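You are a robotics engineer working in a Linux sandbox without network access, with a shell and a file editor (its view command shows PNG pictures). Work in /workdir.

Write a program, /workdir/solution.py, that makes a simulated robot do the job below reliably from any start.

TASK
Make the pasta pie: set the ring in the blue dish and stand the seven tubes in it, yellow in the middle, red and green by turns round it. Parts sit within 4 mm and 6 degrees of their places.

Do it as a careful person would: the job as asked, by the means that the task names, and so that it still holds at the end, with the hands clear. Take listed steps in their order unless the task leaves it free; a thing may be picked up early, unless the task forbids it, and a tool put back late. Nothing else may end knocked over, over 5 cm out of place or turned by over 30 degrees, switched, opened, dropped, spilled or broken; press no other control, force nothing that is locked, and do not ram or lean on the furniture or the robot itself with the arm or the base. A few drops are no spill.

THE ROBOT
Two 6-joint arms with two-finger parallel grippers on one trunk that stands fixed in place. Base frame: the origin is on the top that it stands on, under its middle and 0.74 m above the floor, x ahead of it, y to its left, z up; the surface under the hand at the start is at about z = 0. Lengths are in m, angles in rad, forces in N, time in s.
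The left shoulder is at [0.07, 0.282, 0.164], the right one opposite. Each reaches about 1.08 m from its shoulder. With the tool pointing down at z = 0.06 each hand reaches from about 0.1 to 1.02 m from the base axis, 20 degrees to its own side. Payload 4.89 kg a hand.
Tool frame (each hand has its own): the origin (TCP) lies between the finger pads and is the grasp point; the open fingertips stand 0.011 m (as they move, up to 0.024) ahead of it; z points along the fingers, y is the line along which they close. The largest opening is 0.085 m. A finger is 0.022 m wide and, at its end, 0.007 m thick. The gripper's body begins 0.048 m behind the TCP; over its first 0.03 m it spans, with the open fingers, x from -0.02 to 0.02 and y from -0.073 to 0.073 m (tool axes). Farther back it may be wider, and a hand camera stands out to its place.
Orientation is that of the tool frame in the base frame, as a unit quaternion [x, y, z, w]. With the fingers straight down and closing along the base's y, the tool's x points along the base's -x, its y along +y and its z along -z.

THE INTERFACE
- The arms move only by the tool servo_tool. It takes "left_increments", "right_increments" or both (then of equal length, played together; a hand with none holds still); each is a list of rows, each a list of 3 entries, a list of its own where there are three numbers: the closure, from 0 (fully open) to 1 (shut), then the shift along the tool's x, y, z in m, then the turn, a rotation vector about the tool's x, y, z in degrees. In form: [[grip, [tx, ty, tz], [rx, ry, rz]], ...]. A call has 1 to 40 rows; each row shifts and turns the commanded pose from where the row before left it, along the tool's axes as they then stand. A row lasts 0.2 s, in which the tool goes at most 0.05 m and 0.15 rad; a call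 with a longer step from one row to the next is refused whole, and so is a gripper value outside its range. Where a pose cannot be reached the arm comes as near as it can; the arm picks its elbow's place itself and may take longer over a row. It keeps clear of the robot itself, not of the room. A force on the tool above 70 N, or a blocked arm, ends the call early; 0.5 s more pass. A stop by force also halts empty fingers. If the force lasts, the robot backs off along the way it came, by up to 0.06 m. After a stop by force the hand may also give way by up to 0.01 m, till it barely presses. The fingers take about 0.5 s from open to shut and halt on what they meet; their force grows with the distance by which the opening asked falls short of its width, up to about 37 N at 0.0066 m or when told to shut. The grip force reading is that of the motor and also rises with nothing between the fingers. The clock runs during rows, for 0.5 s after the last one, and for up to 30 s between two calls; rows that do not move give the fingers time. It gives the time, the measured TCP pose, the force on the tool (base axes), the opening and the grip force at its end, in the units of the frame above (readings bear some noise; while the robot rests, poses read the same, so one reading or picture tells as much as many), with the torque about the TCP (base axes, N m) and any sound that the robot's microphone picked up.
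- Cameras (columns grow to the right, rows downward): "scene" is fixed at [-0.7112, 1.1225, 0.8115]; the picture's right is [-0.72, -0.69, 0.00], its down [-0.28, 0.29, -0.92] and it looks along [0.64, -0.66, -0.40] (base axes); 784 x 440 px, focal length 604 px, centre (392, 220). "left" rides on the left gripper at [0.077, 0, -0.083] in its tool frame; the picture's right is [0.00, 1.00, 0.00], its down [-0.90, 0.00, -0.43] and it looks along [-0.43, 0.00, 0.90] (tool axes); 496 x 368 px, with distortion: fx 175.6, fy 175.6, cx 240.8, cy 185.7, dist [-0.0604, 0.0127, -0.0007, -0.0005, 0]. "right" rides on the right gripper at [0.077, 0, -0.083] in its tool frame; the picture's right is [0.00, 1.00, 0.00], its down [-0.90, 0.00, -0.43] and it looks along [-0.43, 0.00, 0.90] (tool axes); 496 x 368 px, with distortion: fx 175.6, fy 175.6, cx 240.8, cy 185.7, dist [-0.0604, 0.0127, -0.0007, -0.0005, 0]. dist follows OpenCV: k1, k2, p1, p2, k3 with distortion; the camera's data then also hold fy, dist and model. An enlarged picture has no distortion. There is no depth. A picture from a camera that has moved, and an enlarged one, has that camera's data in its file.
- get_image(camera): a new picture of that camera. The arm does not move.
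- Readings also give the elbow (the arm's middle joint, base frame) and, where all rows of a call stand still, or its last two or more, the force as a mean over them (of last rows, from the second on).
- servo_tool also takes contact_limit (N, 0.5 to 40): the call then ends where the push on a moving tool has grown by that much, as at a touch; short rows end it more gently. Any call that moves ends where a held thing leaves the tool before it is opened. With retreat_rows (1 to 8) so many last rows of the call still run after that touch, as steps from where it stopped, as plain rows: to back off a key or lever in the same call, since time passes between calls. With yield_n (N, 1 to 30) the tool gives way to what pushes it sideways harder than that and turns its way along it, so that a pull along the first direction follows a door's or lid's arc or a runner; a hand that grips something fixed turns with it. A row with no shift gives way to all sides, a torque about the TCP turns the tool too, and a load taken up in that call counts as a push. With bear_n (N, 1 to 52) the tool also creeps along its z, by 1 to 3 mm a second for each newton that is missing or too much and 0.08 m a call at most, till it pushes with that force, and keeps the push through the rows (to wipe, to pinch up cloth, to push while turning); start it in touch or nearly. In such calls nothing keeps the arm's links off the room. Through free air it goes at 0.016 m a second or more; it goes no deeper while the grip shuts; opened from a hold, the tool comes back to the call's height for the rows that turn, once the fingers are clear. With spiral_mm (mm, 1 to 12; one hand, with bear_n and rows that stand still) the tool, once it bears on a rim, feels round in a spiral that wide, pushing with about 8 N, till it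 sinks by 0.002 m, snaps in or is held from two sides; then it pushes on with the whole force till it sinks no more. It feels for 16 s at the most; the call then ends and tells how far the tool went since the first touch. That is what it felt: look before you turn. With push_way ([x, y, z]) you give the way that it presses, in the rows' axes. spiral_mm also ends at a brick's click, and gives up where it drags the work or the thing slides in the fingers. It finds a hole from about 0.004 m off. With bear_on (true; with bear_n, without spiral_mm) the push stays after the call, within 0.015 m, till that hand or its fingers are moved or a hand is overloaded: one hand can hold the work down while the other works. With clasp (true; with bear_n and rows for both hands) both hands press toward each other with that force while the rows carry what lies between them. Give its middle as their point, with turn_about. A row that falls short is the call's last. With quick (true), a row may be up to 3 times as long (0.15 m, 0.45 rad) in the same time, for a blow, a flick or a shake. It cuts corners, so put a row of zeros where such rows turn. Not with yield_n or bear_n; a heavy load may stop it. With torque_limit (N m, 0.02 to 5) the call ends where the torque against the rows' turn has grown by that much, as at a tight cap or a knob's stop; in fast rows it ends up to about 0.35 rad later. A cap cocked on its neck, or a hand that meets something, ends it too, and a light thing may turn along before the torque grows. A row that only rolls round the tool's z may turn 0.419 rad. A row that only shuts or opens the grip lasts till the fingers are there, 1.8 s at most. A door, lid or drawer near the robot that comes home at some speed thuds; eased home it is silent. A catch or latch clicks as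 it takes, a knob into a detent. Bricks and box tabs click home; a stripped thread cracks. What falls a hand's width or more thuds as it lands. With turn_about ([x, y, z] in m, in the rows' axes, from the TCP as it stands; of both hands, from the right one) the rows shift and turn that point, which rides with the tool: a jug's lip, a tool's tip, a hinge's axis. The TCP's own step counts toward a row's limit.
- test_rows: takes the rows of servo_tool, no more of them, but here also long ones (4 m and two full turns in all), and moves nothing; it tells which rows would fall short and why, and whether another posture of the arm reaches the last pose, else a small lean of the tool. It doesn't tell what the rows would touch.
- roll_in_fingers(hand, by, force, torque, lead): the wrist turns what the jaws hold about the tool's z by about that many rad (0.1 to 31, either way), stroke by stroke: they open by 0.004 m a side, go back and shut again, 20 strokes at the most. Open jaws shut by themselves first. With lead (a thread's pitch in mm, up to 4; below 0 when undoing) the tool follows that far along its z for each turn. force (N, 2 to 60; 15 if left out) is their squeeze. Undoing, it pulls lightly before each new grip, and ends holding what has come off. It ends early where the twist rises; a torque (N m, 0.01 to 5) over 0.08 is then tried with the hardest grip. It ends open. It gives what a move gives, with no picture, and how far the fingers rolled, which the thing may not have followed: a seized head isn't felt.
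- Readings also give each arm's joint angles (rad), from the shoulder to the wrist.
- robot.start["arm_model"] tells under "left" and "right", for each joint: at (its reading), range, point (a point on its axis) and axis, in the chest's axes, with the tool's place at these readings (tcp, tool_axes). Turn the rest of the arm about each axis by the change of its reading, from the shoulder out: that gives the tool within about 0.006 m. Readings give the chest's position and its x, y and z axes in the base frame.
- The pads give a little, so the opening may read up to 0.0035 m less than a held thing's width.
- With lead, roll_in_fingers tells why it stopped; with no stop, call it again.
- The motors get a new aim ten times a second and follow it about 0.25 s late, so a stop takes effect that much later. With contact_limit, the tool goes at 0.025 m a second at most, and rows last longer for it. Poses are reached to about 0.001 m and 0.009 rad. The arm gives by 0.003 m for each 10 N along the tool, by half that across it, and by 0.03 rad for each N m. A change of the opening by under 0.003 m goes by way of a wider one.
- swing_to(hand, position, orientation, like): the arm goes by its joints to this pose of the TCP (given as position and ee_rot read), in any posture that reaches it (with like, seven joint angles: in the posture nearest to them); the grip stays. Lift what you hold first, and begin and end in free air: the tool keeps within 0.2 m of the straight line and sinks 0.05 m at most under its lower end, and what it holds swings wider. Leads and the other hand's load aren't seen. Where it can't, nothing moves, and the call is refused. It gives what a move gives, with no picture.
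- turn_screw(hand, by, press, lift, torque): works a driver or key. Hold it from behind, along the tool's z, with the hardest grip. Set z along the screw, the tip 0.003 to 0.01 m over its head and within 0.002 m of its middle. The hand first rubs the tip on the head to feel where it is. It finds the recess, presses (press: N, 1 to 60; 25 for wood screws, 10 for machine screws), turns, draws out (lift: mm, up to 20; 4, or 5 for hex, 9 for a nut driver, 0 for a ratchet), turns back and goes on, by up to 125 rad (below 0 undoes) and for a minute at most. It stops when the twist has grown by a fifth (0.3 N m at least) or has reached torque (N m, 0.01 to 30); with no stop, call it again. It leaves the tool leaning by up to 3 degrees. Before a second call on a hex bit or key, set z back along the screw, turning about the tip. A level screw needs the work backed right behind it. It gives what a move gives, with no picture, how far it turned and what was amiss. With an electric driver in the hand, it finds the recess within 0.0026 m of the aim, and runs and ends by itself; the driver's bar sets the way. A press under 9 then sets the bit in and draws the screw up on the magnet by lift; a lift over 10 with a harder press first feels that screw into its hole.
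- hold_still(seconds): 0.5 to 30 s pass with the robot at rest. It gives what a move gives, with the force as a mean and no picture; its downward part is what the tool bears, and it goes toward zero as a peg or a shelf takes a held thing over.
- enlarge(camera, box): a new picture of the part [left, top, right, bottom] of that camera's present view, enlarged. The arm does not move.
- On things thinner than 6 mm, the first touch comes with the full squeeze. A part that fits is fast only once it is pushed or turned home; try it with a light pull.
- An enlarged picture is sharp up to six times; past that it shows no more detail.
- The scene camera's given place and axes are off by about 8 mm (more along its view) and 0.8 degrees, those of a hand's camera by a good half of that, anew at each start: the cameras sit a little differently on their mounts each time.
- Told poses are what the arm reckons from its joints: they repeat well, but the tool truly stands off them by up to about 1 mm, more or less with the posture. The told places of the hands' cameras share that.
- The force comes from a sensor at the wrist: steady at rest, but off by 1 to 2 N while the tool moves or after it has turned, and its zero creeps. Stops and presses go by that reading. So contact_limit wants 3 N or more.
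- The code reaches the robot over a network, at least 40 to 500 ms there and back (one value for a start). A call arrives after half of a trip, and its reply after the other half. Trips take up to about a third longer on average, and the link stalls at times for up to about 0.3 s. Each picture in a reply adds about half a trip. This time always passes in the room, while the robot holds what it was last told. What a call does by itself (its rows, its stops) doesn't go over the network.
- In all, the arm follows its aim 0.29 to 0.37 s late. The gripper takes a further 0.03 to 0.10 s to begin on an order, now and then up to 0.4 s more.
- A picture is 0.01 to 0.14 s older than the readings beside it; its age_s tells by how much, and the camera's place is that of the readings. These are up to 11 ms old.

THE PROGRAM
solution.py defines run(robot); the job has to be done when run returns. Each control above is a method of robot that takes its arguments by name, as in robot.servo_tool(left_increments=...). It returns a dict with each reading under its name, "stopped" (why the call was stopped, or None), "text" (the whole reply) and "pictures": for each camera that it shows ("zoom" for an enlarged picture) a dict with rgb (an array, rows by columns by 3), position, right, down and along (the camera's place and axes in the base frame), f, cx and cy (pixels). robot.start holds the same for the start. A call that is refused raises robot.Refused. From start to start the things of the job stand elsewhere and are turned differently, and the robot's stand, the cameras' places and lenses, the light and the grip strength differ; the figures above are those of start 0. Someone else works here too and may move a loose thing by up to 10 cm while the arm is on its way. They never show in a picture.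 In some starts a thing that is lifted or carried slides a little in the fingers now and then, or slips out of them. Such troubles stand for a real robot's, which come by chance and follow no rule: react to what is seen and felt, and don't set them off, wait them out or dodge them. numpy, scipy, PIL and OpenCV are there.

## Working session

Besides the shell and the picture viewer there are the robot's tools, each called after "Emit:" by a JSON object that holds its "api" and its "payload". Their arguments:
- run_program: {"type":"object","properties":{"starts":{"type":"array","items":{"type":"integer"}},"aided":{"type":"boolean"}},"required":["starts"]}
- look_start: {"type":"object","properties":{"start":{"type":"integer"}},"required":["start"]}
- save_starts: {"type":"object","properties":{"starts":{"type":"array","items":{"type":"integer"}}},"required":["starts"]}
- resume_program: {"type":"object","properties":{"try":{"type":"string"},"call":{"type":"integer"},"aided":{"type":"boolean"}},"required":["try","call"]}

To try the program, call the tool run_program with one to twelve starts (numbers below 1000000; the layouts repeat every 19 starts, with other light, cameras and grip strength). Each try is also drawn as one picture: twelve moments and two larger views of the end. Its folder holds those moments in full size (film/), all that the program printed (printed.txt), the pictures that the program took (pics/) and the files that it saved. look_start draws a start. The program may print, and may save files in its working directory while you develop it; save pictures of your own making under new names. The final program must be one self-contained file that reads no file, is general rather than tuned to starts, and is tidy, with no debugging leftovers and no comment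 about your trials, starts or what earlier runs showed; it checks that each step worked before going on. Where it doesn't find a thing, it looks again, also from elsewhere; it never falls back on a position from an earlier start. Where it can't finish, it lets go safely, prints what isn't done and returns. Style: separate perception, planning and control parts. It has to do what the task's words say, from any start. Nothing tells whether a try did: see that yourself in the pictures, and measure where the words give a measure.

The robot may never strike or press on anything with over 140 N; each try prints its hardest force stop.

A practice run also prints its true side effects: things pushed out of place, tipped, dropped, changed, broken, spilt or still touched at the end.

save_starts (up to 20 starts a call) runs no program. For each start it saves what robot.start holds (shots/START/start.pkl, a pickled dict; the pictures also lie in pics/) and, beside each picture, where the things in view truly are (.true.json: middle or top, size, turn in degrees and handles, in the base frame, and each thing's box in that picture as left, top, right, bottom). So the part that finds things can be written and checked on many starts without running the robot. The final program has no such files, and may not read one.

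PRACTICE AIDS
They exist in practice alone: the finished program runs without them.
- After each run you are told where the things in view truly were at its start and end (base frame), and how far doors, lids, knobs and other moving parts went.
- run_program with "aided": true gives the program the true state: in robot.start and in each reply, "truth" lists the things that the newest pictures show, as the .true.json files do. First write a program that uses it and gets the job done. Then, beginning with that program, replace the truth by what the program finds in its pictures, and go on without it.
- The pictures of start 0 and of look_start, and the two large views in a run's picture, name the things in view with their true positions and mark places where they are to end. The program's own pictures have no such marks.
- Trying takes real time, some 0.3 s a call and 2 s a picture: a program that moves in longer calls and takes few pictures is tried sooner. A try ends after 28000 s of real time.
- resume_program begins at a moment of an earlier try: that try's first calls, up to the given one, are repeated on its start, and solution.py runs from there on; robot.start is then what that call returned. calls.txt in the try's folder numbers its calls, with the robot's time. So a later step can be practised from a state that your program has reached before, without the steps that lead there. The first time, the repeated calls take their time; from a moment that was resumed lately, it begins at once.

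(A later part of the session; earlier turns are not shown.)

Emit:
{"api": "run_program", "payload": {"starts": [19,21,22,23,24,25,26,27,29,31,32,33], "aided": true}}

```text
start 19: the program ran to its end; ended at 130 s after 72 calls; force stops 0; side effects: pp ring is still touched; picture: runs/010_start19/film.png
truly, at the start (base frame, m): baking ring middle [0.314, 0.337, 0.017], turned -62.0 degrees; filled pasta tube middle [0.432, -0.274, 0.034], turned 38.0 degrees; filled pasta tube middle [0.426, 0.208, 0.024], turned -54.0 degrees; filled pasta tube middle [0.436, 0.087, 0.024], turned 171.0 degrees; filled pasta tube middle [0.265, -0.26, 0.024], turned -78.0 degrees; filled pasta tube middle [0.297, 0.064, 0.034], turned -177.0 degrees; filled pasta tube middle [0.409, -0.206, 0.034], turned 39.0 degrees; filled pasta tube middle [0.289, -0.362, 0.024], turned 166.0 degrees; leaflet middle [0.64, -0.119, 0.133], turned -87.0 degrees; floured board middle [0.413, -0.237, 0.005], turned -84.0 degrees; floured board middle [0.315, 0.076, 0.005], turned -88.0 degrees
truly, at the end (base frame, m): baking ring middle [0.353, -0.093, 0.111], turned 174.0 degrees; filled pasta tube middle [0.432, -0.274, 0.034], turned 38.0 degrees; filled pasta tube middle [0.426, 0.208, 0.024], turned -54.0 degrees; filled pasta tube middle [0.436, 0.087, 0.024], turned 171.0 degrees; filled pasta tube middle [0.265, -0.26, 0.024], turned -78.0 degrees; filled pasta tube middle [0.297, 0.064, 0.034], turned -177.0 degrees; filled pasta tube middle [0.409, -0.206, 0.034], turned 39.0 degrees; filled pasta tube middle [0.289, -0.362, 0.024], turned 166.0 degrees; iron pie dish middle [0.355, -0.089, 0.009], turned -90.0 degrees; floured board middle [0.315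, 0.076, 0.005], turned -88.0 degrees; floured board middle [0.413, -0.237, 0.005], turned -84.0 degrees; leaflet middle [0.64, -0.119, 0.133], turned -87.0 degrees
CRASH Setback('there is no clear way for the arm')
setbacks 1

start 21: the program ran to its end; ended at 467 s after 269 calls; force stops 0; side effects: none; picture: runs/010_start21/film.png
truly, at the start (base frame, m): baking ring middle [0.418, 0.327, 0.017], turned -89.0 degrees; filled pasta tube middle [0.275, -0.258, 0.034], turned 72.0 degrees; filled pasta tube middle [0.234, 0.134, 0.024], turned 122.0 degrees; filled pasta tube middle [0.409, -0.013, 0.015], turned -5.0 degrees; filled pasta tube middle [0.21, -0.12, 0.024], turned -93.0 degrees; filled pasta tube middle [0.224, -0.053, 0.024], turned 124.0 degrees; filled pasta tube middle [0.438, -0.214, 0.024], turned 58.0 degrees; filled pasta tube middle [0.211, -0.318, 0.034], turned -80.0 degrees; leaflet middle [0.619, 0.007, 0.133], turned -79.0 degrees; floured board middle [0.381, 0.111, 0.005], turned -101.0 degrees; iron pie dish middle [0.355, -0.089, 0.009], turned -90.0 degrees
truly, at the end (base frame, m): baking ring middle [0.353, -0.093, 0.025], turned -111.0 degrees; filled pasta tube middle [0.354, -0.088, 0.032], turned 81.0 degrees; filled pasta tube middle [0.354, -0.056, 0.032], turned 52.0 degrees; filled pasta tube middle [0.328, -0.073, 0.032], turned 150.0 degrees; filled pasta tube middle [0.382, -0.105, 0.032], turned -103.0 degrees; filled pasta tube middle [0.381, -0.073, 0.032], turned 145.0 degrees; filled pasta tube middle [0.328, -0.103, 0.032], turned 52.0 degrees; filled pasta tube middle [0.355, -0.119, 0.032], turned -58.0 degrees
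The pasta pie is made.
setbacks 0

start 22: the program ran to its end; ended at 198 s after 121 calls; force stops 0; side effects: none; picture: runs/010_start22/film.png
truly, at the start (base frame, m): baking ring middle [0.304, 0.29, 0.017], turned -44.0 degrees; filled pasta tube middle [0.26, -0.341, 0.024], turned 78.0 degrees; filled pasta tube middle [0.263, 0.161, 0.034], turned 81.0 degrees; filled pasta tube middle [0.351, -0.028, 0.024], turned 108.0 degrees; filled pasta tube middle [0.2, -0.225, 0.034], turned -98.0 degrees; filled pasta tube middle [0.137, -0.098, 0.024], turned 95.0 degrees; filled pasta tube middle [0.264, -0.215, 0.024], turned -50.0 degrees; filled pasta tube middle [0.179, -0.331, 0.034], turned 159.0 degrees; leaflet middle [0.522, -0.084, 0.133], turned -83.0 degrees
truly, at the end (base frame, m): baking ring middle [0.239, 0.298, 0.017], turned -44.0 degrees; filled pasta tube middle [0.26, -0.341, 0.024], turned 78.0 degrees; filled pasta tube middle [0.263, 0.161, 0.034], turned 81.0 degrees; filled pasta tube middle [0.351, -0.028, 0.024], turned 108.0 degrees; filled pasta tube middle [0.2, -0.225, 0.034], turned -98.0 degrees; filled pasta tube middle [0.137, -0.098, 0.024], turned 95.0 degrees; filled pasta tube middle [0.264, -0.215, 0.024], turned -50.0 degrees; filled pasta tube middle [0.179, -0.331, 0.034], turned 159.0 degrees; floured board middle [0.275, 0.108, 0.005], turned -98.0 degrees; iron pie dish middle [0.255, -0.089, 0.009], turned -90.0 degrees
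CRASH SystemError('too many')
setbacks 9

start 23: the program ran to its end; ended at 229 s after 138 calls; force stops 0; side effects: pp ring is still touched; picture: runs/010_start23/film.png
truly, at the start (base frame, m): baking ring middle [0.216, 0.276, 0.017], turned -121.0 degrees; filled pasta tube middle [0.515, -0.303, 0.024], turned 150.0 degrees; filled pasta tube middle [0.152, -0.008, 0.024], turned -80.0 degrees; filled pasta tube middle [0.405, -0.015, 0.015], turned -171.0 degrees; filled pasta tube middle [0.325, -0.171, 0.015], turned 15.0 degrees; filled pasta tube middle [0.219, -0.086, 0.024], turned 111.0 degrees; filled pasta tube middle [0.456, -0.166, 0.024], turned 121.0 degrees; filled pasta tube middle [0.244, -0.224, 0.024], turned 113.0 degrees; leaflet middle [0.605, -0.046, 0.133], turned -95.0 degrees; floured board middle [0.38, 0.094, 0.005], turned -82.0 degrees; floured board middle [0.355, -0.264, 0.005], turned -90.0 degrees; iron pie dish middle [0.355, -0.089, 0.009], turned -90.0 degrees
truly, at the end (base frame, m): baking ring middle [0.364, -0.087, 0.111], turned 86.0 degrees; filled pasta tube middle [0.515, -0.303, 0.024], turned 150.0 degrees; filled pasta tube middle [0.152, -0.008, 0.024], turned -80.0 degrees; filled pasta tube middle [0.405, -0.015, 0.015], turned -171.0 degrees; filled pasta tube middle [0.325, -0.171, 0.015], turned 15.0 degrees; filled pasta tube middle [0.219, -0.086, 0.024], turned 111.0 degrees; filled pasta tube middle [0.456, -0.166, 0.024], turned 121.0 degrees; filled pasta tube middle [0.244, -0.224, 0.024], turned 113.0 degrees; iron pie dish middle [0.355, -0.089, 0.009], turned -90.0 degrees; floured board middle [0.38, 0.094, 0.005], turned -82.0 degrees; floured board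 middle [0.355, -0.264, 0.005], turned -90.0 degrees; leaflet middle [0.605, -0.046, 0.133], turned -95.0 degrees
CRASH Setback('there is no clear way for the arm')
setbacks 3

start 24: the program ran to its end; ended at 151 s after 91 calls; force stops 0; side effects: none; picture: runs/010_start24/film.png
truly, at the start (base frame, m): baking ring middle [0.178, 0.287, 0.017], turned 61.0 degrees; filled pasta tube middle [0.368, -0.322, 0.034], turned 30.0 degrees; filled pasta tube middle [0.249, 0.096, 0.024], turned -62.0 degrees; filled pasta tube middle [0.387, 0.153, 0.034], turned 138.0 degrees; filled pasta tube middle [0.219, -0.034, 0.024], turned -176.0 degrees; filled pasta tube middle [0.391, 0.053, 0.034], turned -162.0 degrees; filled pasta tube middle [0.356, -0.193, 0.015], turned 177.0 degrees; filled pasta tube middle [0.223, -0.202, 0.024], turned -170.0 degrees; leaflet middle [0.621, -0.161, 0.133], turned -92.0 degrees; floured board middle [0.372, 0.104, 0.005], turned -77.0 degrees; iron pie dish middle [0.355, -0.089, 0.009], turned -90.0 degrees; floured board middle [0.328, -0.279, 0.005], turned -99.0 degrees
truly, at the end (base frame, m): baking ring middle [0.167, 0.263, 0.017], turned 62.0 degrees; filled pasta tube middle [0.368, -0.322, 0.034], turned 30.0 degrees; filled pasta tube middle [0.249, 0.096, 0.024], turned -62.0 degrees; filled pasta tube middle [0.387, 0.153, 0.034], turned 138.0 degrees; filled pasta tube middle [0.219, -0.034, 0.024], turned -176.0 degrees; filled pasta tube middle [0.391, 0.053, 0.034], turned -162.0 degrees; filled pasta tube middle [0.356, -0.193, 0.015], turned 177.0 degrees; floured board middle [0.372, 0.104, 0.005], turned -77.0 degrees; iron pie dish middle [0.355, -0.089, 0.009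], turned -90.0 degrees
CRASH SystemError('too many')
setbacks 9

start 25: the program ran to its end; ended at 763 s after 389 calls; force stops 0; side effects: pp ring is still touched; picture: runs/010_start25/film.png
truly, at the start (base frame, m): baking ring middle [0.348, 0.313, 0.017], turned 24.0 degrees; filled pasta tube middle [0.424, -0.395, 0.024], turned 157.0 degrees; filled pasta tube middle [0.171, -0.012, 0.024], turned 52.0 degrees; filled pasta tube middle [0.379, 0.054, 0.034], turned -167.0 degrees; filled pasta tube middle [0.244, -0.217, 0.015], turned -91.0 degrees; filled pasta tube middle [0.25, -0.11, 0.024], turned 116.0 degrees; filled pasta tube middle [0.421, -0.184, 0.034], turned -168.0 degrees; filled pasta tube middle [0.184, -0.248, 0.024], turned 98.0 degrees; leaflet middle [0.605, -0.037, 0.133], turned -83.0 degrees; floured board middle [0.377, 0.099, 0.005], turned -110.0 degrees; floured board middle [0.367, -0.241, 0.005], turned -83.0 degrees; iron pie dish middle [0.355, -0.089, 0.009], turned -90.0 degrees
truly, at the end (base frame, m): baking ring middle [0.351, -0.088, 0.032], turned 168.0 degrees; filled pasta tube middle [0.424, -0.395, 0.024], turned 157.0 degrees; filled pasta tube middle [0.171, -0.012, 0.024], turned 52.0 degrees; filled pasta tube middle [0.379, 0.054, 0.034], turned -167.0 degrees; filled pasta tube middle [0.244, -0.217, 0.015], turned -91.0 degrees; filled pasta tube middle [0.25, -0.11, 0.024], turned 116.0 degrees; filled pasta tube middle [0.421, -0.184, 0.034], turned -168.0 degrees; filled pasta tube middle [0.184, -0.248, 0.024], turned 98.0 degrees; iron pie dish middle [0.356, -0.089, 0.009], turned -90.0 degrees; floured board middle [0.377, 0.099, 0.005], turned -110.0 degrees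; floured board middle [0.367, -0.241, 0.005], turned -83.0 degrees; leaflet middle [0.605, -0.037, 0.133], turned -83.0 degrees
CRASH SystemError('too many')
setbacks 9

start 26: the program ran to its end; ended at 168 s after 91 calls; force stops 0; side effects: none; picture: runs/010_start26/film.png
truly, at the start (base frame, m): baking ring middle [0.205, 0.283, 0.017], turned 119.0 degrees; filled pasta tube middle [0.312, -0.298, 0.034], turned 59.0 degrees; filled pasta tube middle [0.147, -0.007, 0.024], turned -6.0 degrees; filled pasta tube middle [0.364, 0.038, 0.034], turned 80.0 degrees; filled pasta tube middle [0.19, -0.066, 0.024], turned -166.0 degrees; filled pasta tube middle [0.291, -0.229, 0.034], turned -87.0 degrees; filled pasta tube middle [0.432, -0.426, 0.024], turned -78.0 degrees; leaflet middle [0.586, -0.051, 0.133], turned -79.0 degrees; floured board middle [0.362, 0.083, 0.005], turned -86.0 degrees; iron pie dish middle [0.355, -0.089, 0.009], turned -90.0 degrees
truly, at the end (base frame, m): baking ring middle [0.205, 0.282, 0.017], turned 120.0 degrees; filled pasta tube middle [0.147, -0.007, 0.024], turned -6.0 degrees; filled pasta tube middle [0.364, 0.038, 0.034], turned 80.0 degrees; filled pasta tube middle [0.19, -0.066, 0.024], turned -166.0 degrees; filled pasta tube middle [0.432, -0.426, 0.024], turned -78.0 degrees; floured board middle [0.362, 0.083, 0.005], turned -86.0 degrees; iron pie dish middle [0.355, -0.089, 0.009], turned -90.0 degrees
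CRASH SystemError('too many')
setbacks 9

start 27: the program ran to its end; ended at 16 s after 15 calls; force stops 0; side effects: none; picture: runs/010_start27/film.png
truly, at the start (base frame, m): baking ring middle [0.408, 0.368, 0.017], turned 123.0 degrees; filled pasta tube middle [0.491, -0.366, 0.015], turned 84.0 degrees; filled pasta tube middle [0.245, 0.187, 0.015], turned 174.0 degrees; filled pasta tube middle [0.338, 0.079, 0.034], turned 59.0 degrees; filled pasta tube middle [0.378, -0.311, 0.034], turned 40.0 degrees; filled pasta tube middle [0.228, 0.101, 0.034], turned 148.0 degrees; filled pasta tube middle [0.457, -0.285, 0.024], turned -103.0 degrees; filled pasta tube middle [0.281, -0.188, 0.024], turned -61.0 degrees; leaflet middle [0.628, -0.131, 0.133], turned -86.0 degrees; floured board middle [0.371, -0.309, 0.005], turned -90.0 degrees; floured board middle [0.279, 0.086, 0.005], turned -91.0 degrees; iron pie dish middle [0.355, -0.089, 0.009], turned -90.0 degrees
truly, at the end (base frame, m): baking ring middle [0.408, 0.368, 0.017], turned 123.0 degrees; filled pasta tube middle [0.491, -0.366, 0.015], turned 84.0 degrees; filled pasta tube middle [0.245, 0.187, 0.015], turned 174.0 degrees; filled pasta tube middle [0.338, 0.079, 0.034], turned 59.0 degrees; filled pasta tube middle [0.378, -0.311, 0.034], turned 40.0 degrees; filled pasta tube middle [0.228, 0.101, 0.034], turned 148.0 degrees; filled pasta tube middle [0.457, -0.285, 0.024], turned -103.0 degrees; filled pasta tube middle [0.281, -0.188, 0.024], turned -61.0 degrees; floured board middle [0.371, -0.309, 0.005], turned -90.0 degrees; fluted disc middle [0.385, 0.773, 0.022], turned -90.0 degrees; leaflet middle [0.628, -0.131, 0.133], turned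 -86.0 degrees; fluted disc middle [0.385, 0.855, 0.022], turned -90.0 degrees; peg board middle [0.345, 0.855, 0.012], turned -90.0 degrees; iron pie dish middle [0.355, -0.089, 0.009], turned -90.0 degrees
CRASH SystemError('too many')
setbacks 9

start 29: the program ran to its end; ended at 798 s after 401 calls; force stops 0; side effects: none; picture: runs/010_start29/film.png
truly, at the start (base frame, m): baking ring middle [0.344, 0.398, 0.017], turned 100.0 degrees; filled pasta tube middle [0.453, -0.183, 0.024], turned 110.0 degrees; filled pasta tube middle [0.337, 0.236, 0.034], turned -4.0 degrees; filled pasta tube middle [0.469, 0.1, 0.015], turned 13.0 degrees; filled pasta tube middle [0.336, -0.135, 0.034], turned 136.0 degrees; filled pasta tube middle [0.19, 0.05, 0.024], turned 48.0 degrees; filled pasta tube middle [0.44, -0.124, 0.015], turned 90.0 degrees; filled pasta tube middle [0.235, -0.298, 0.024], turned 94.0 degrees; leaflet middle [0.636, 0.039, 0.133], turned -90.0 degrees; floured board middle [0.388, 0.184, 0.005], turned -78.0 degrees; iron pie dish middle [0.355, 0.011, 0.009], turned -90.0 degrees; floured board middle [0.334, -0.157, 0.005], turned -89.0 degrees
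truly, at the end (base frame, m): baking ring middle [0.353, 0.005, 0.025], turned -108.0 degrees; filled pasta tube middle [0.354, 0.012, 0.032], turned 114.0 degrees; filled pasta tube middle [0.328, -0.008, 0.032], turned -22.0 degrees; filled pasta tube middle [0.381, 0.028, 0.032], turned 40.0 degrees; filled pasta tube middle [0.381, -0.003, 0.032], turned 111.0 degrees; filled pasta tube middle [0.356, -0.02, 0.032], turned 48.0 degrees; filled pasta tube middle [0.353, 0.043, 0.032], turned 165.0 degrees; filled pasta tube middle [0.327, 0.026, 0.032], turned 174.0 degrees
The pasta pie is made.
setbacks 1

start 31: the program ran to its end; ended at 1650 s after 883 calls; force stops 0; side effects: none; picture: runs/010_start31/film.png
truly, at the start (base frame, m): baking ring middle [0.214, 0.329, 0.017], turned -177.0 degrees; filled pasta tube middle [0.303, -0.373, 0.024], turned -171.0 degrees; filled pasta tube middle [0.155, 0.18, 0.034], turned -103.0 degrees; filled pasta tube middle [0.312, 0.081, 0.024], turned -171.0 degrees; filled pasta tube middle [0.08, -0.123, 0.015], turned -109.0 degrees; filled pasta tube middle [0.156, 0.12, 0.034], turned 70.0 degrees; filled pasta tube middle [0.277, -0.14, 0.024], turned -122.0 degrees; filled pasta tube middle [0.137, -0.27, 0.034], turned 161.0 degrees; leaflet middle [0.518, 0.025, 0.133], turned -86.0 degrees; iron pie dish middle [0.255, -0.039, 0.009], turned -90.0 degrees
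truly, at the end (base frame, m): baking ring middle [0.254, -0.044, 0.025], turned -111.0 degrees; filled pasta tube middle [0.255, -0.039, 0.032], turned -115.0 degrees; filled pasta tube middle [0.254, -0.007, 0.032], turned 142.0 degrees; filled pasta tube middle [0.282, -0.022, 0.032], turned 169.0 degrees; filled pasta tube middle [0.006, -0.12, 0.024], turned 169.0 degrees; filled pasta tube middle [0.228, -0.023, 0.032], turned 60.0 degrees; filled pasta tube middle [0.282, -0.053, 0.032], turned -131.0 degrees; filled pasta tube middle [0.254, -0.07, 0.032], turned -101.0 degrees
CRASH Setback('the arm fell short')
setbacks 0

start 32: the program ran to its end; ended at 809 s after 368 calls; force stops 0; side effects: pp ring is still touched; picture: runs/010_start32/film.png
truly, at the start (base frame, m): baking ring middle [0.486, 0.413, 0.017], turned 135.0 degrees; filled pasta tube middle [0.23, -0.249, 0.015], turned -179.0 degrees; filled pasta tube middle [0.278, 0.238, 0.034], turned -50.0 degrees; filled pasta tube middle [0.436, 0.209, 0.024], turned 137.0 degrees; filled pasta tube middle [0.353, -0.091, 0.024], turned -144.0 degrees; filled pasta tube middle [0.243, 0.084, 0.015], turned 138.0 degrees; filled pasta tube middle [0.247, -0.111, 0.034], turned -82.0 degrees; filled pasta tube middle [0.189, -0.254, 0.015], turned -177.0 degrees; leaflet middle [0.587, 0.102, 0.133], turned -90.0 degrees; iron pie dish middle [0.355, 0.011, 0.009], turned -90.0 degrees
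truly, at the end (base frame, m): baking ring middle [0.356, 0.003, 0.033], turned -109.0 degrees; filled pasta tube middle [0.23, -0.249, 0.015], turned -179.0 degrees; filled pasta tube middle [0.278, 0.238, 0.034], turned -50.0 degrees; filled pasta tube middle [0.436, 0.209, 0.024], turned 137.0 degrees; filled pasta tube middle [0.353, -0.091, 0.024], turned -144.0 degrees; filled pasta tube middle [0.243, 0.084, 0.015], turned 138.0 degrees; filled pasta tube middle [0.247, -0.111, 0.034], turned -82.0 degrees; filled pasta tube middle [0.189, -0.254, 0.015], turned -177.0 degrees; iron pie dish middle [0.355, 0.011, 0.009], turned -90.0 degrees; floured board middle [0.297, 0.206, 0.005], turned -59.0 degrees; floured board middle [0.217, -0.147, 0.005], turned -82.0 degrees; leaflet middle [0.587, 0.102, 0.133], turned -90.0 degrees
CRASH SystemError('too many')
setbacks 9

start 33: the program ran to its end; ended at 819 s after 451 calls; force stops 0; side effects: none; picture: runs/010_start33/film.png
truly, at the start (base frame, m): baking ring middle [0.255, 0.43, 0.017], turned -149.0 degrees; filled pasta tube middle [0.305, -0.202, 0.034], turned -86.0 degrees; filled pasta tube middle [0.014, 0.236, 0.024], turned 46.0 degrees; filled pasta tube middle [0.257, 0.164, 0.034], turned -135.0 degrees; filled pasta tube middle [0.253, -0.132, 0.034], turned -144.0 degrees; filled pasta tube middle [0.218, 0.231, 0.034], turned 35.0 degrees; filled pasta tube middle [0.326, -0.144, 0.034], turned -161.0 degrees; filled pasta tube middle [0.062, -0.07, 0.024], turned 66.0 degrees; leaflet middle [0.498, 0.034, 0.133], turned -102.0 degrees; iron pie dish middle [0.255, 0.011, 0.009], turned -90.0 degrees; floured board middle [0.268, -0.172, 0.005],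 turned -86.0 degrees; floured board middle [0.228, 0.18, 0.005], turned -90.0 degrees
truly, at the end (base frame, m): baking ring middle [0.252, 0.006, 0.025], turned -109.0 degrees; filled pasta tube middle [0.256, 0.011, 0.032], turned -78.0 degrees; filled pasta tube middle [0.014, 0.236, 0.024], turned 46.0 degrees; filled pasta tube middle [0.281, 0.027, 0.032], turned -142.0 degrees; filled pasta tube middle [0.282, -0.005, 0.032], turned -167.0 degrees; filled pasta tube middle [0.228, 0.025, 0.032], turned 21.0 degrees; filled pasta tube middle [0.254, 0.043, 0.032], turned -141.0 degrees; filled pasta tube middle [0.235, -0.071, 0.015], turned 111.0 degrees; iron pie dish middle [0.255, 0.011, 0.009], turned -90.0 degrees; floured board middle [0.268, -0.172, 0.005], turned -87.0 degrees; floured board middle [0.228, 0.18, 0.005], turned -90.0 degrees; leaflet middle [0.498, 0.034, 0.133], turned -102.0 degrees
CRASH SystemError('too many')
setbacks 9
```

```bash
cd /workdir/dev; wc -l p*.py tail.py build.sh; cat p0_common.py; cat build.sh tail.py
```

```text
  205 p0_common.py
  579 p1_perception.py
  377 p2_planning.py
  404 p3_control.py
   63 tail.py
   11 build.sh
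 1639 total
"""Pasta pie: set the baking ring in the blue dish and stand seven tubes in it.

The program works in rounds. Each round it looks at the table and into the dish
with the hand cameras, does the next step that is still missing, and so checks
the step before it. The file has four parts: shapes, perception, planning and
control. Lengths are in metres and angles in radians; a pose is a 4 x 4 matrix
in the base frame.
"""
import copy
import itertools
from dataclasses import dataclass, field, replace

import cv2
import numpy as np
from scipy.ndimage import gaussian_filter1d, map_coordinates
from scipy.optimize import least_squares
from scipy.spatial.transform import Rotation

# =============================================================================
# Shapes
# =============================================================================

DEG = np.pi / 180
UP = np.array([0.0, 0.0, 1.0])

TUBE_RADIUS, TUBE_LENGTH = 0.015, 0.048
FILLING_RADIUS, FILLING_DEPTH, LIP_DEPTH = 0.01263, 0.0015, 0.00085
RING_RADIUS, RING_WALL, RING_HEIGHT = 0.048, 0.003, 0.034  # radius to mid-wall
CLASP_REACH, CLASP_HALF = 0.056, np.array([0.0056, 0.01, 0.01])
DISH_RADIUS, DISH_BORE, DISH_HEIGHT, DISH_FLOOR = 0.0599, 0.051, 0.0167, 0.008
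TABLE_HALF = np.array([0.4, 0.6])
BOARD_HALF = np.array([0.065, 0.07, 0.005])
LEAFLET_WIDTH, LEAFLET_LENGTH, LEAFLET_DEPTH, LEAFLET_LEAN = 0.42, 0.297, 0.195, 30 * DEG

# The pie as the leaflet draws it: the ring's clasp as seen from the robot, then
# each tube in the leaflet's order, with its bearing from the clasp (None: middle).
CLASP_BEARING = -110 * DEG
TUBE_PITCH = 0.031
RECIPE = (("green", 140), ("red", 80), ("red", 200), ("green", 260),
          ("yellow", None), ("green", 20), ("red", 320))
COLOURS = ("green", "red", "yellow")

FULL_OPENING = 0.085


def unit(vectors):
    return vectors / np.maximum(np.linalg.norm(vectors, axis=-1, keepdims=True), 1e-12)


def heading(angles):
    """Level unit vectors at these bearings."""
    angles = np.asarray(angles, float)
    return np.stack([np.cos(angles), np.sin(angles), np.zeros_like(angles)], -1)


def round_about(count):
    return np.arange(count) * 2 * np.pi / count


def lattice(*ranges):
    """Every combination of the given values, one to a row."""
    return np.stack(np.meshgrid(*ranges, indexing="ij"), -1).reshape(-1, len(ranges)).astype(float)


def level_gap(a, b):
    return np.linalg.norm(np.asarray(a)[..., :2] - np.asarray(b)[..., :2], axis=-1)


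def turn(vector):
    return Rotation.from_rotvec(vector).as_matrix()


def turn_between(a, b):
    """Rotation vector that takes pose a to pose b, in the axes of a."""
    return Rotation.from_matrix(a[:3, :3].T @ b[:3, :3]).as_rotvec()


def tipped(axis):
    """The least rotation that takes the vertical to this axis."""
    return turn(unit(np.cross(UP, axis)) * np.arccos(np.clip(axis[2], -1, 1)))


def wrapped(angle):
    return (angle + np.pi) % (2 * np.pi) - np.pi


def make_pose(position, axes=None):
    pose = np.eye(4)
    pose[:3, 3] = position
    if axes is not None:
        pose[:3, :3] = axes
    return pose


def shifted(pose, shift):
    return make_pose(pose[:3, 3] + shift, pose[:3, :3])


def place(pose, points):
    """Points given in the frame of a pose, in the base frame."""
    return points @ pose[:3, :3].T + pose[:3, 3]


def within(pose, points):
    """Points given in the base frame, in the frame of a pose."""
    return (points - pose[:3, 3]) @ pose[:3, :3]


def between(a, b, share):
    return make_pose(a[:3, 3] + share * (b[:3, 3] - a[:3, 3]), a[:3, :3] @ turn(share * turn_between(a, b)))


def steps(a, b, length, angle):
    """Poses along the straight way from a to b (without a), at most so far apart."""
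    count = int(np.ceil(max(np.linalg.norm(b[:3, 3] - a[:3, 3]) / length,
                            np.linalg.norm(turn_between(a, b)) / angle, 1)))
    return [between(a, b, (k + 1) / count) for k in range(count)]


def pointing_down(yaw=0.0, pitch=0.0):
    """Tool axes with the fingers down; a positive pitch swings the view backward."""
    return turn(yaw * UP) @ np.diag([-1.0, 1.0, -1.0]) @ turn([0.0, pitch, 0.0])


def fingertip(opening):
    """How far the fingertips stand ahead of the TCP."""
    return float(np.interp(opening, [0.0, 0.017, 0.03, 0.043, 0.06, 0.085],
                           [0.024, 0.0242, 0.0236, 0.0224, 0.019, 0.011]))


def hand_boxes(opening):
    """The gripper and its camera as boxes (x, y and z ranges) in the tool frame."""
    pad, tip = opening / 2, fingertip(opening)
    finger = [((-0.011, 0.011), (pad, pad + 0.007), (tip - 0.038, tip)),
              ((-0.007, 0.007), (pad + 0.007, pad + 0.0135), (tip - 0.04, tip - 0.007)),
              ((-0.014, 0.014), (pad, pad + 0.033), (-0.048, tip - 0.04))]
    mirrored = [(x, (-y[1], -y[0]), z) for x, y, z in finger]
    return finger + mirrored + [((-0.02, 0.02), (-0.073, 0.073), (-0.09, -0.048)),
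                                ((-0.054, -0.03), (-0.02, 0.02), (-0.118, -0.078)),
                                ((0.06, 0.093), (-0.014, 0.014), (-0.115, -0.081))]


@dataclass(eq=False)
class Tube:
    colour: str
    centre: np.ndarray
    axis: np.ndarray = field(default_factory=UP.copy)

    @property
    def upright(self):
        return abs(self.axis[2]) > np.cos(5 * DEG)

    @property
    def top(self):
        return self.centre + self.axis * TUBE_LENGTH / 2

    @property
    def pose(self):
        across = unit(np.cross(self.axis, [1.0, 0.0, 0.0] if abs(self.axis[2]) > 0.7 else UP))
        return make_pose(self.centre, np.c_[across, np.cross(self.axis, across), self.axis])

    def moved(self, pose):
        return Tube(self.colour, place(pose, self.centre), pose[:3, :3] @ self.axis)

    def surface(self, margin=0.0):
        rim = heading(round_about(12)) * (TUBE_RADIUS + margin)
        levels = np.linspace(-1, 1, 3) * (TUBE_LENGTH / 2 + margin)
        return place(self.pose, np.vstack([rim + UP * level for level in levels]))


@dataclass(eq=False)
class Ring:
    pose: np.ndarray  # of its foot, with x toward the clasp

    @property
    def centre(self):
        return place(self.pose, UP * RING_HEIGHT / 2)

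    @property
    def top(self):
        return place(self.pose, UP * RING_HEIGHT)

    @property
    def axis(self):
        return self.pose[:3, 2]

    @property
    def bearing(self):
        return np.arctan2(self.pose[1, 0], self.pose[0, 0])

    def surface(self):
        rim = heading(round_about(36)) * (RING_RADIUS + RING_WALL / 2)
        return place(self.pose, np.vstack([rim, rim + UP * RING_HEIGHT]))


@dataclass
class Scene:
    """What stands where. The dish and the leaflet are placed by their feet, the table by its middle."""
    table: np.ndarray = None
    leaflet: np.ndarray = None
    dish: np.ndarray = None
    ring: Ring = None
    boards: list = field(default_factory=list)
    loose: list = field(default_factory=list)  # tubes outside the dish
    in_dish: list = field(default_factory=list)
#!/bin/sh
# build.sh [max setbacks]: with an argument, adds the dev tail
cd /workdir/dev
cat p0_common.py > ../solution.py; for p in p1_perception.py p2_planning.py p3_control.py; do printf '\n\n' >> ../solution.py; cat $p >> ../solution.py; done
python3 - <<'P'
import re
s=open('/workdir/solution.py').read(); open('/workdir/solution.py','w').write(re.sub(r'\n{4,}','\n\n\n',s))
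P
cp ../solution.py lib.py
if [ -n "$1" ]; then cat tail.py >> ../solution.py; echo "_MAXSB=$1" >> ../solution.py; fi
python3 -c "import ast;ast.parse(open('/workdir/solution.py').read())"


# ---- DEV TAIL ----
import pickle, time, traceback
_LOG=[]; _F=None; _STATE={'t':0,'n':0,'truth':None}
np.set_printoptions(precision=1,suppress=True,linewidth=200)
def _w(*a):
    _F.write('%4d %6.1f '%(_STATE['n'],_STATE['t'])+' '.join(map(str,a))+'\n'); _F.flush()
def _d(x):
    if isinstance(x,Tube): return '%s%s t%.1f'%(x.colour[0],x.centre*1000,np.degrees(np.arccos(min(1,abs(x.axis[2])))))
    if isinstance(x,Ring): return 'ring%s b%.1f t%s'%(x.pose[:3,3]*1000,x.bearing/DEG,x.axis[:2]/DEG)
    if isinstance(x,Visit): return 'V(%s z%s x%s o%.0f c%.1f rp%.0f)'%(x.pose[:3,3]*1000,x.pose[:3,2],x.pose[:3,0],x.opening*1000,x.cost,x.rest_pitch/DEG)
    if isinstance(x,Hand): return x.side
    if isinstance(x,Scene): return 'table%s dish%s leaf%s %s boards%d\n        loose %s\n        in %s'%(_d(x.table),_d(x.dish),_d(x.leaflet),_d(x.ring),len(x.boards),_d(x.loose),_d(x.in_dish))
    if isinstance(x,np.ndarray): return str(x[:3,3]*1000) if x.shape==(4,4) else str(x*1000) if x.size<7 else '.'
    if isinstance(x,(list,tuple)): return '['+', '.join(_d(i) for i in x[:8])+']'
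    if isinstance(x,View): return 'v%s'%getattr(x,'n','')
    if isinstance(x,float): return '%.4f'%x
    if isinstance(x,(str,int,bool,np.bool_,Exception)) or x is None: return str(x)
    return '.'
def _trace(owner,name,after=None):
    f=owner[name] if isinstance(owner,dict) else getattr(owner,name)
    def g(*a,**k):
        t=time.process_time(); r=f(*a,**k)
        if name!='choose' or a[1]: _w(name,*[_d(x) for x in a if not isinstance(x,Cook)],'->',_d(r),after(*a) if after else '','(%.1fs)'%(time.process_time()-t) if time.process_time()-t>1 else ''); return r
    if isinstance(owner,dict): owner[name]=g
    else: setattr(owner,name,g)
class _Proxy:
    def __init__(s,r): s._r=r; s.start=r.start; s.Refused=r.Refused
    def __getattr__(s,n):
        def f(**k):
            _STATE['n']+=1
            r=getattr(s._r,n)(**k); _STATE['t']=r.get('time_s',_STATE['t'])
            if n=='enlarge': _STATE['pic']=r['pictures']['zoom']; _STATE['truth']=r.get('truth')
            ex={a:b for a,b in r.items() if not a.startswith(('left_','right_','chest','every')) and 'times;' not in a and 'stopped in' not in a and 'joints allow' not in a and a not in('text','truth','pictures','time_s') and b}
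            if ex: _w('  !',n,str(ex)[:330])
            return r
        return f
_look=Hand.look
def _look2(self,box):
    v=_look(self,box); v.n=len(_LOG)
    who=[f.name for f in traceback.extract_stack() if hasattr(Cook,f.name)][-1]
    p=dict(_STATE['pic']); p['rgb']=None
    _LOG.append(dict(tag=who,call=_STATE['n'],hand=self.side,pose=self.pose,width=self.width,mount=self.mount.copy(),pic=p,truth=_STATE['truth']))
    return v
Hand.look=_look2
for _n in ('read_table','read_pie','fit_ring','fit_dish','way_into'):
    if _n in globals(): _trace(globals(),_n)
for _n in ('approach','look_closely','choose','set_down','look_at_held'): _trace(Cook,_n)
for _n in ('feel_to','set_opening'): _trace(Hand,_n,lambda h,*a:'at%s w%.1f F%s'%(_d(h.pose),h.width*1000,h.reading[h.side+'_contact_force']))
_note=Cook.note
def _note2(self,e):
    _w('SETBACK',e,[f.name for f in traceback.extract_tb(e.__traceback__) if f.name!='g'][1:])
    _STATE['sb']=_STATE.get('sb',0)+1
    if _STATE['sb']>_MAXSB: raise SystemError('too many')
Cook.note=_note2
_run=run
def run(robot):
    global _F
    _F=open('trace.txt','w')
    try: _run(_Proxy(robot))
    except Exception as e: _w(traceback.format_exc()); print('CRASH',repr(e)[:80])
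    finally: pickle.dump(_LOG,open('log.pkl','wb')); print('setbacks',_STATE.get('sb',0))
```

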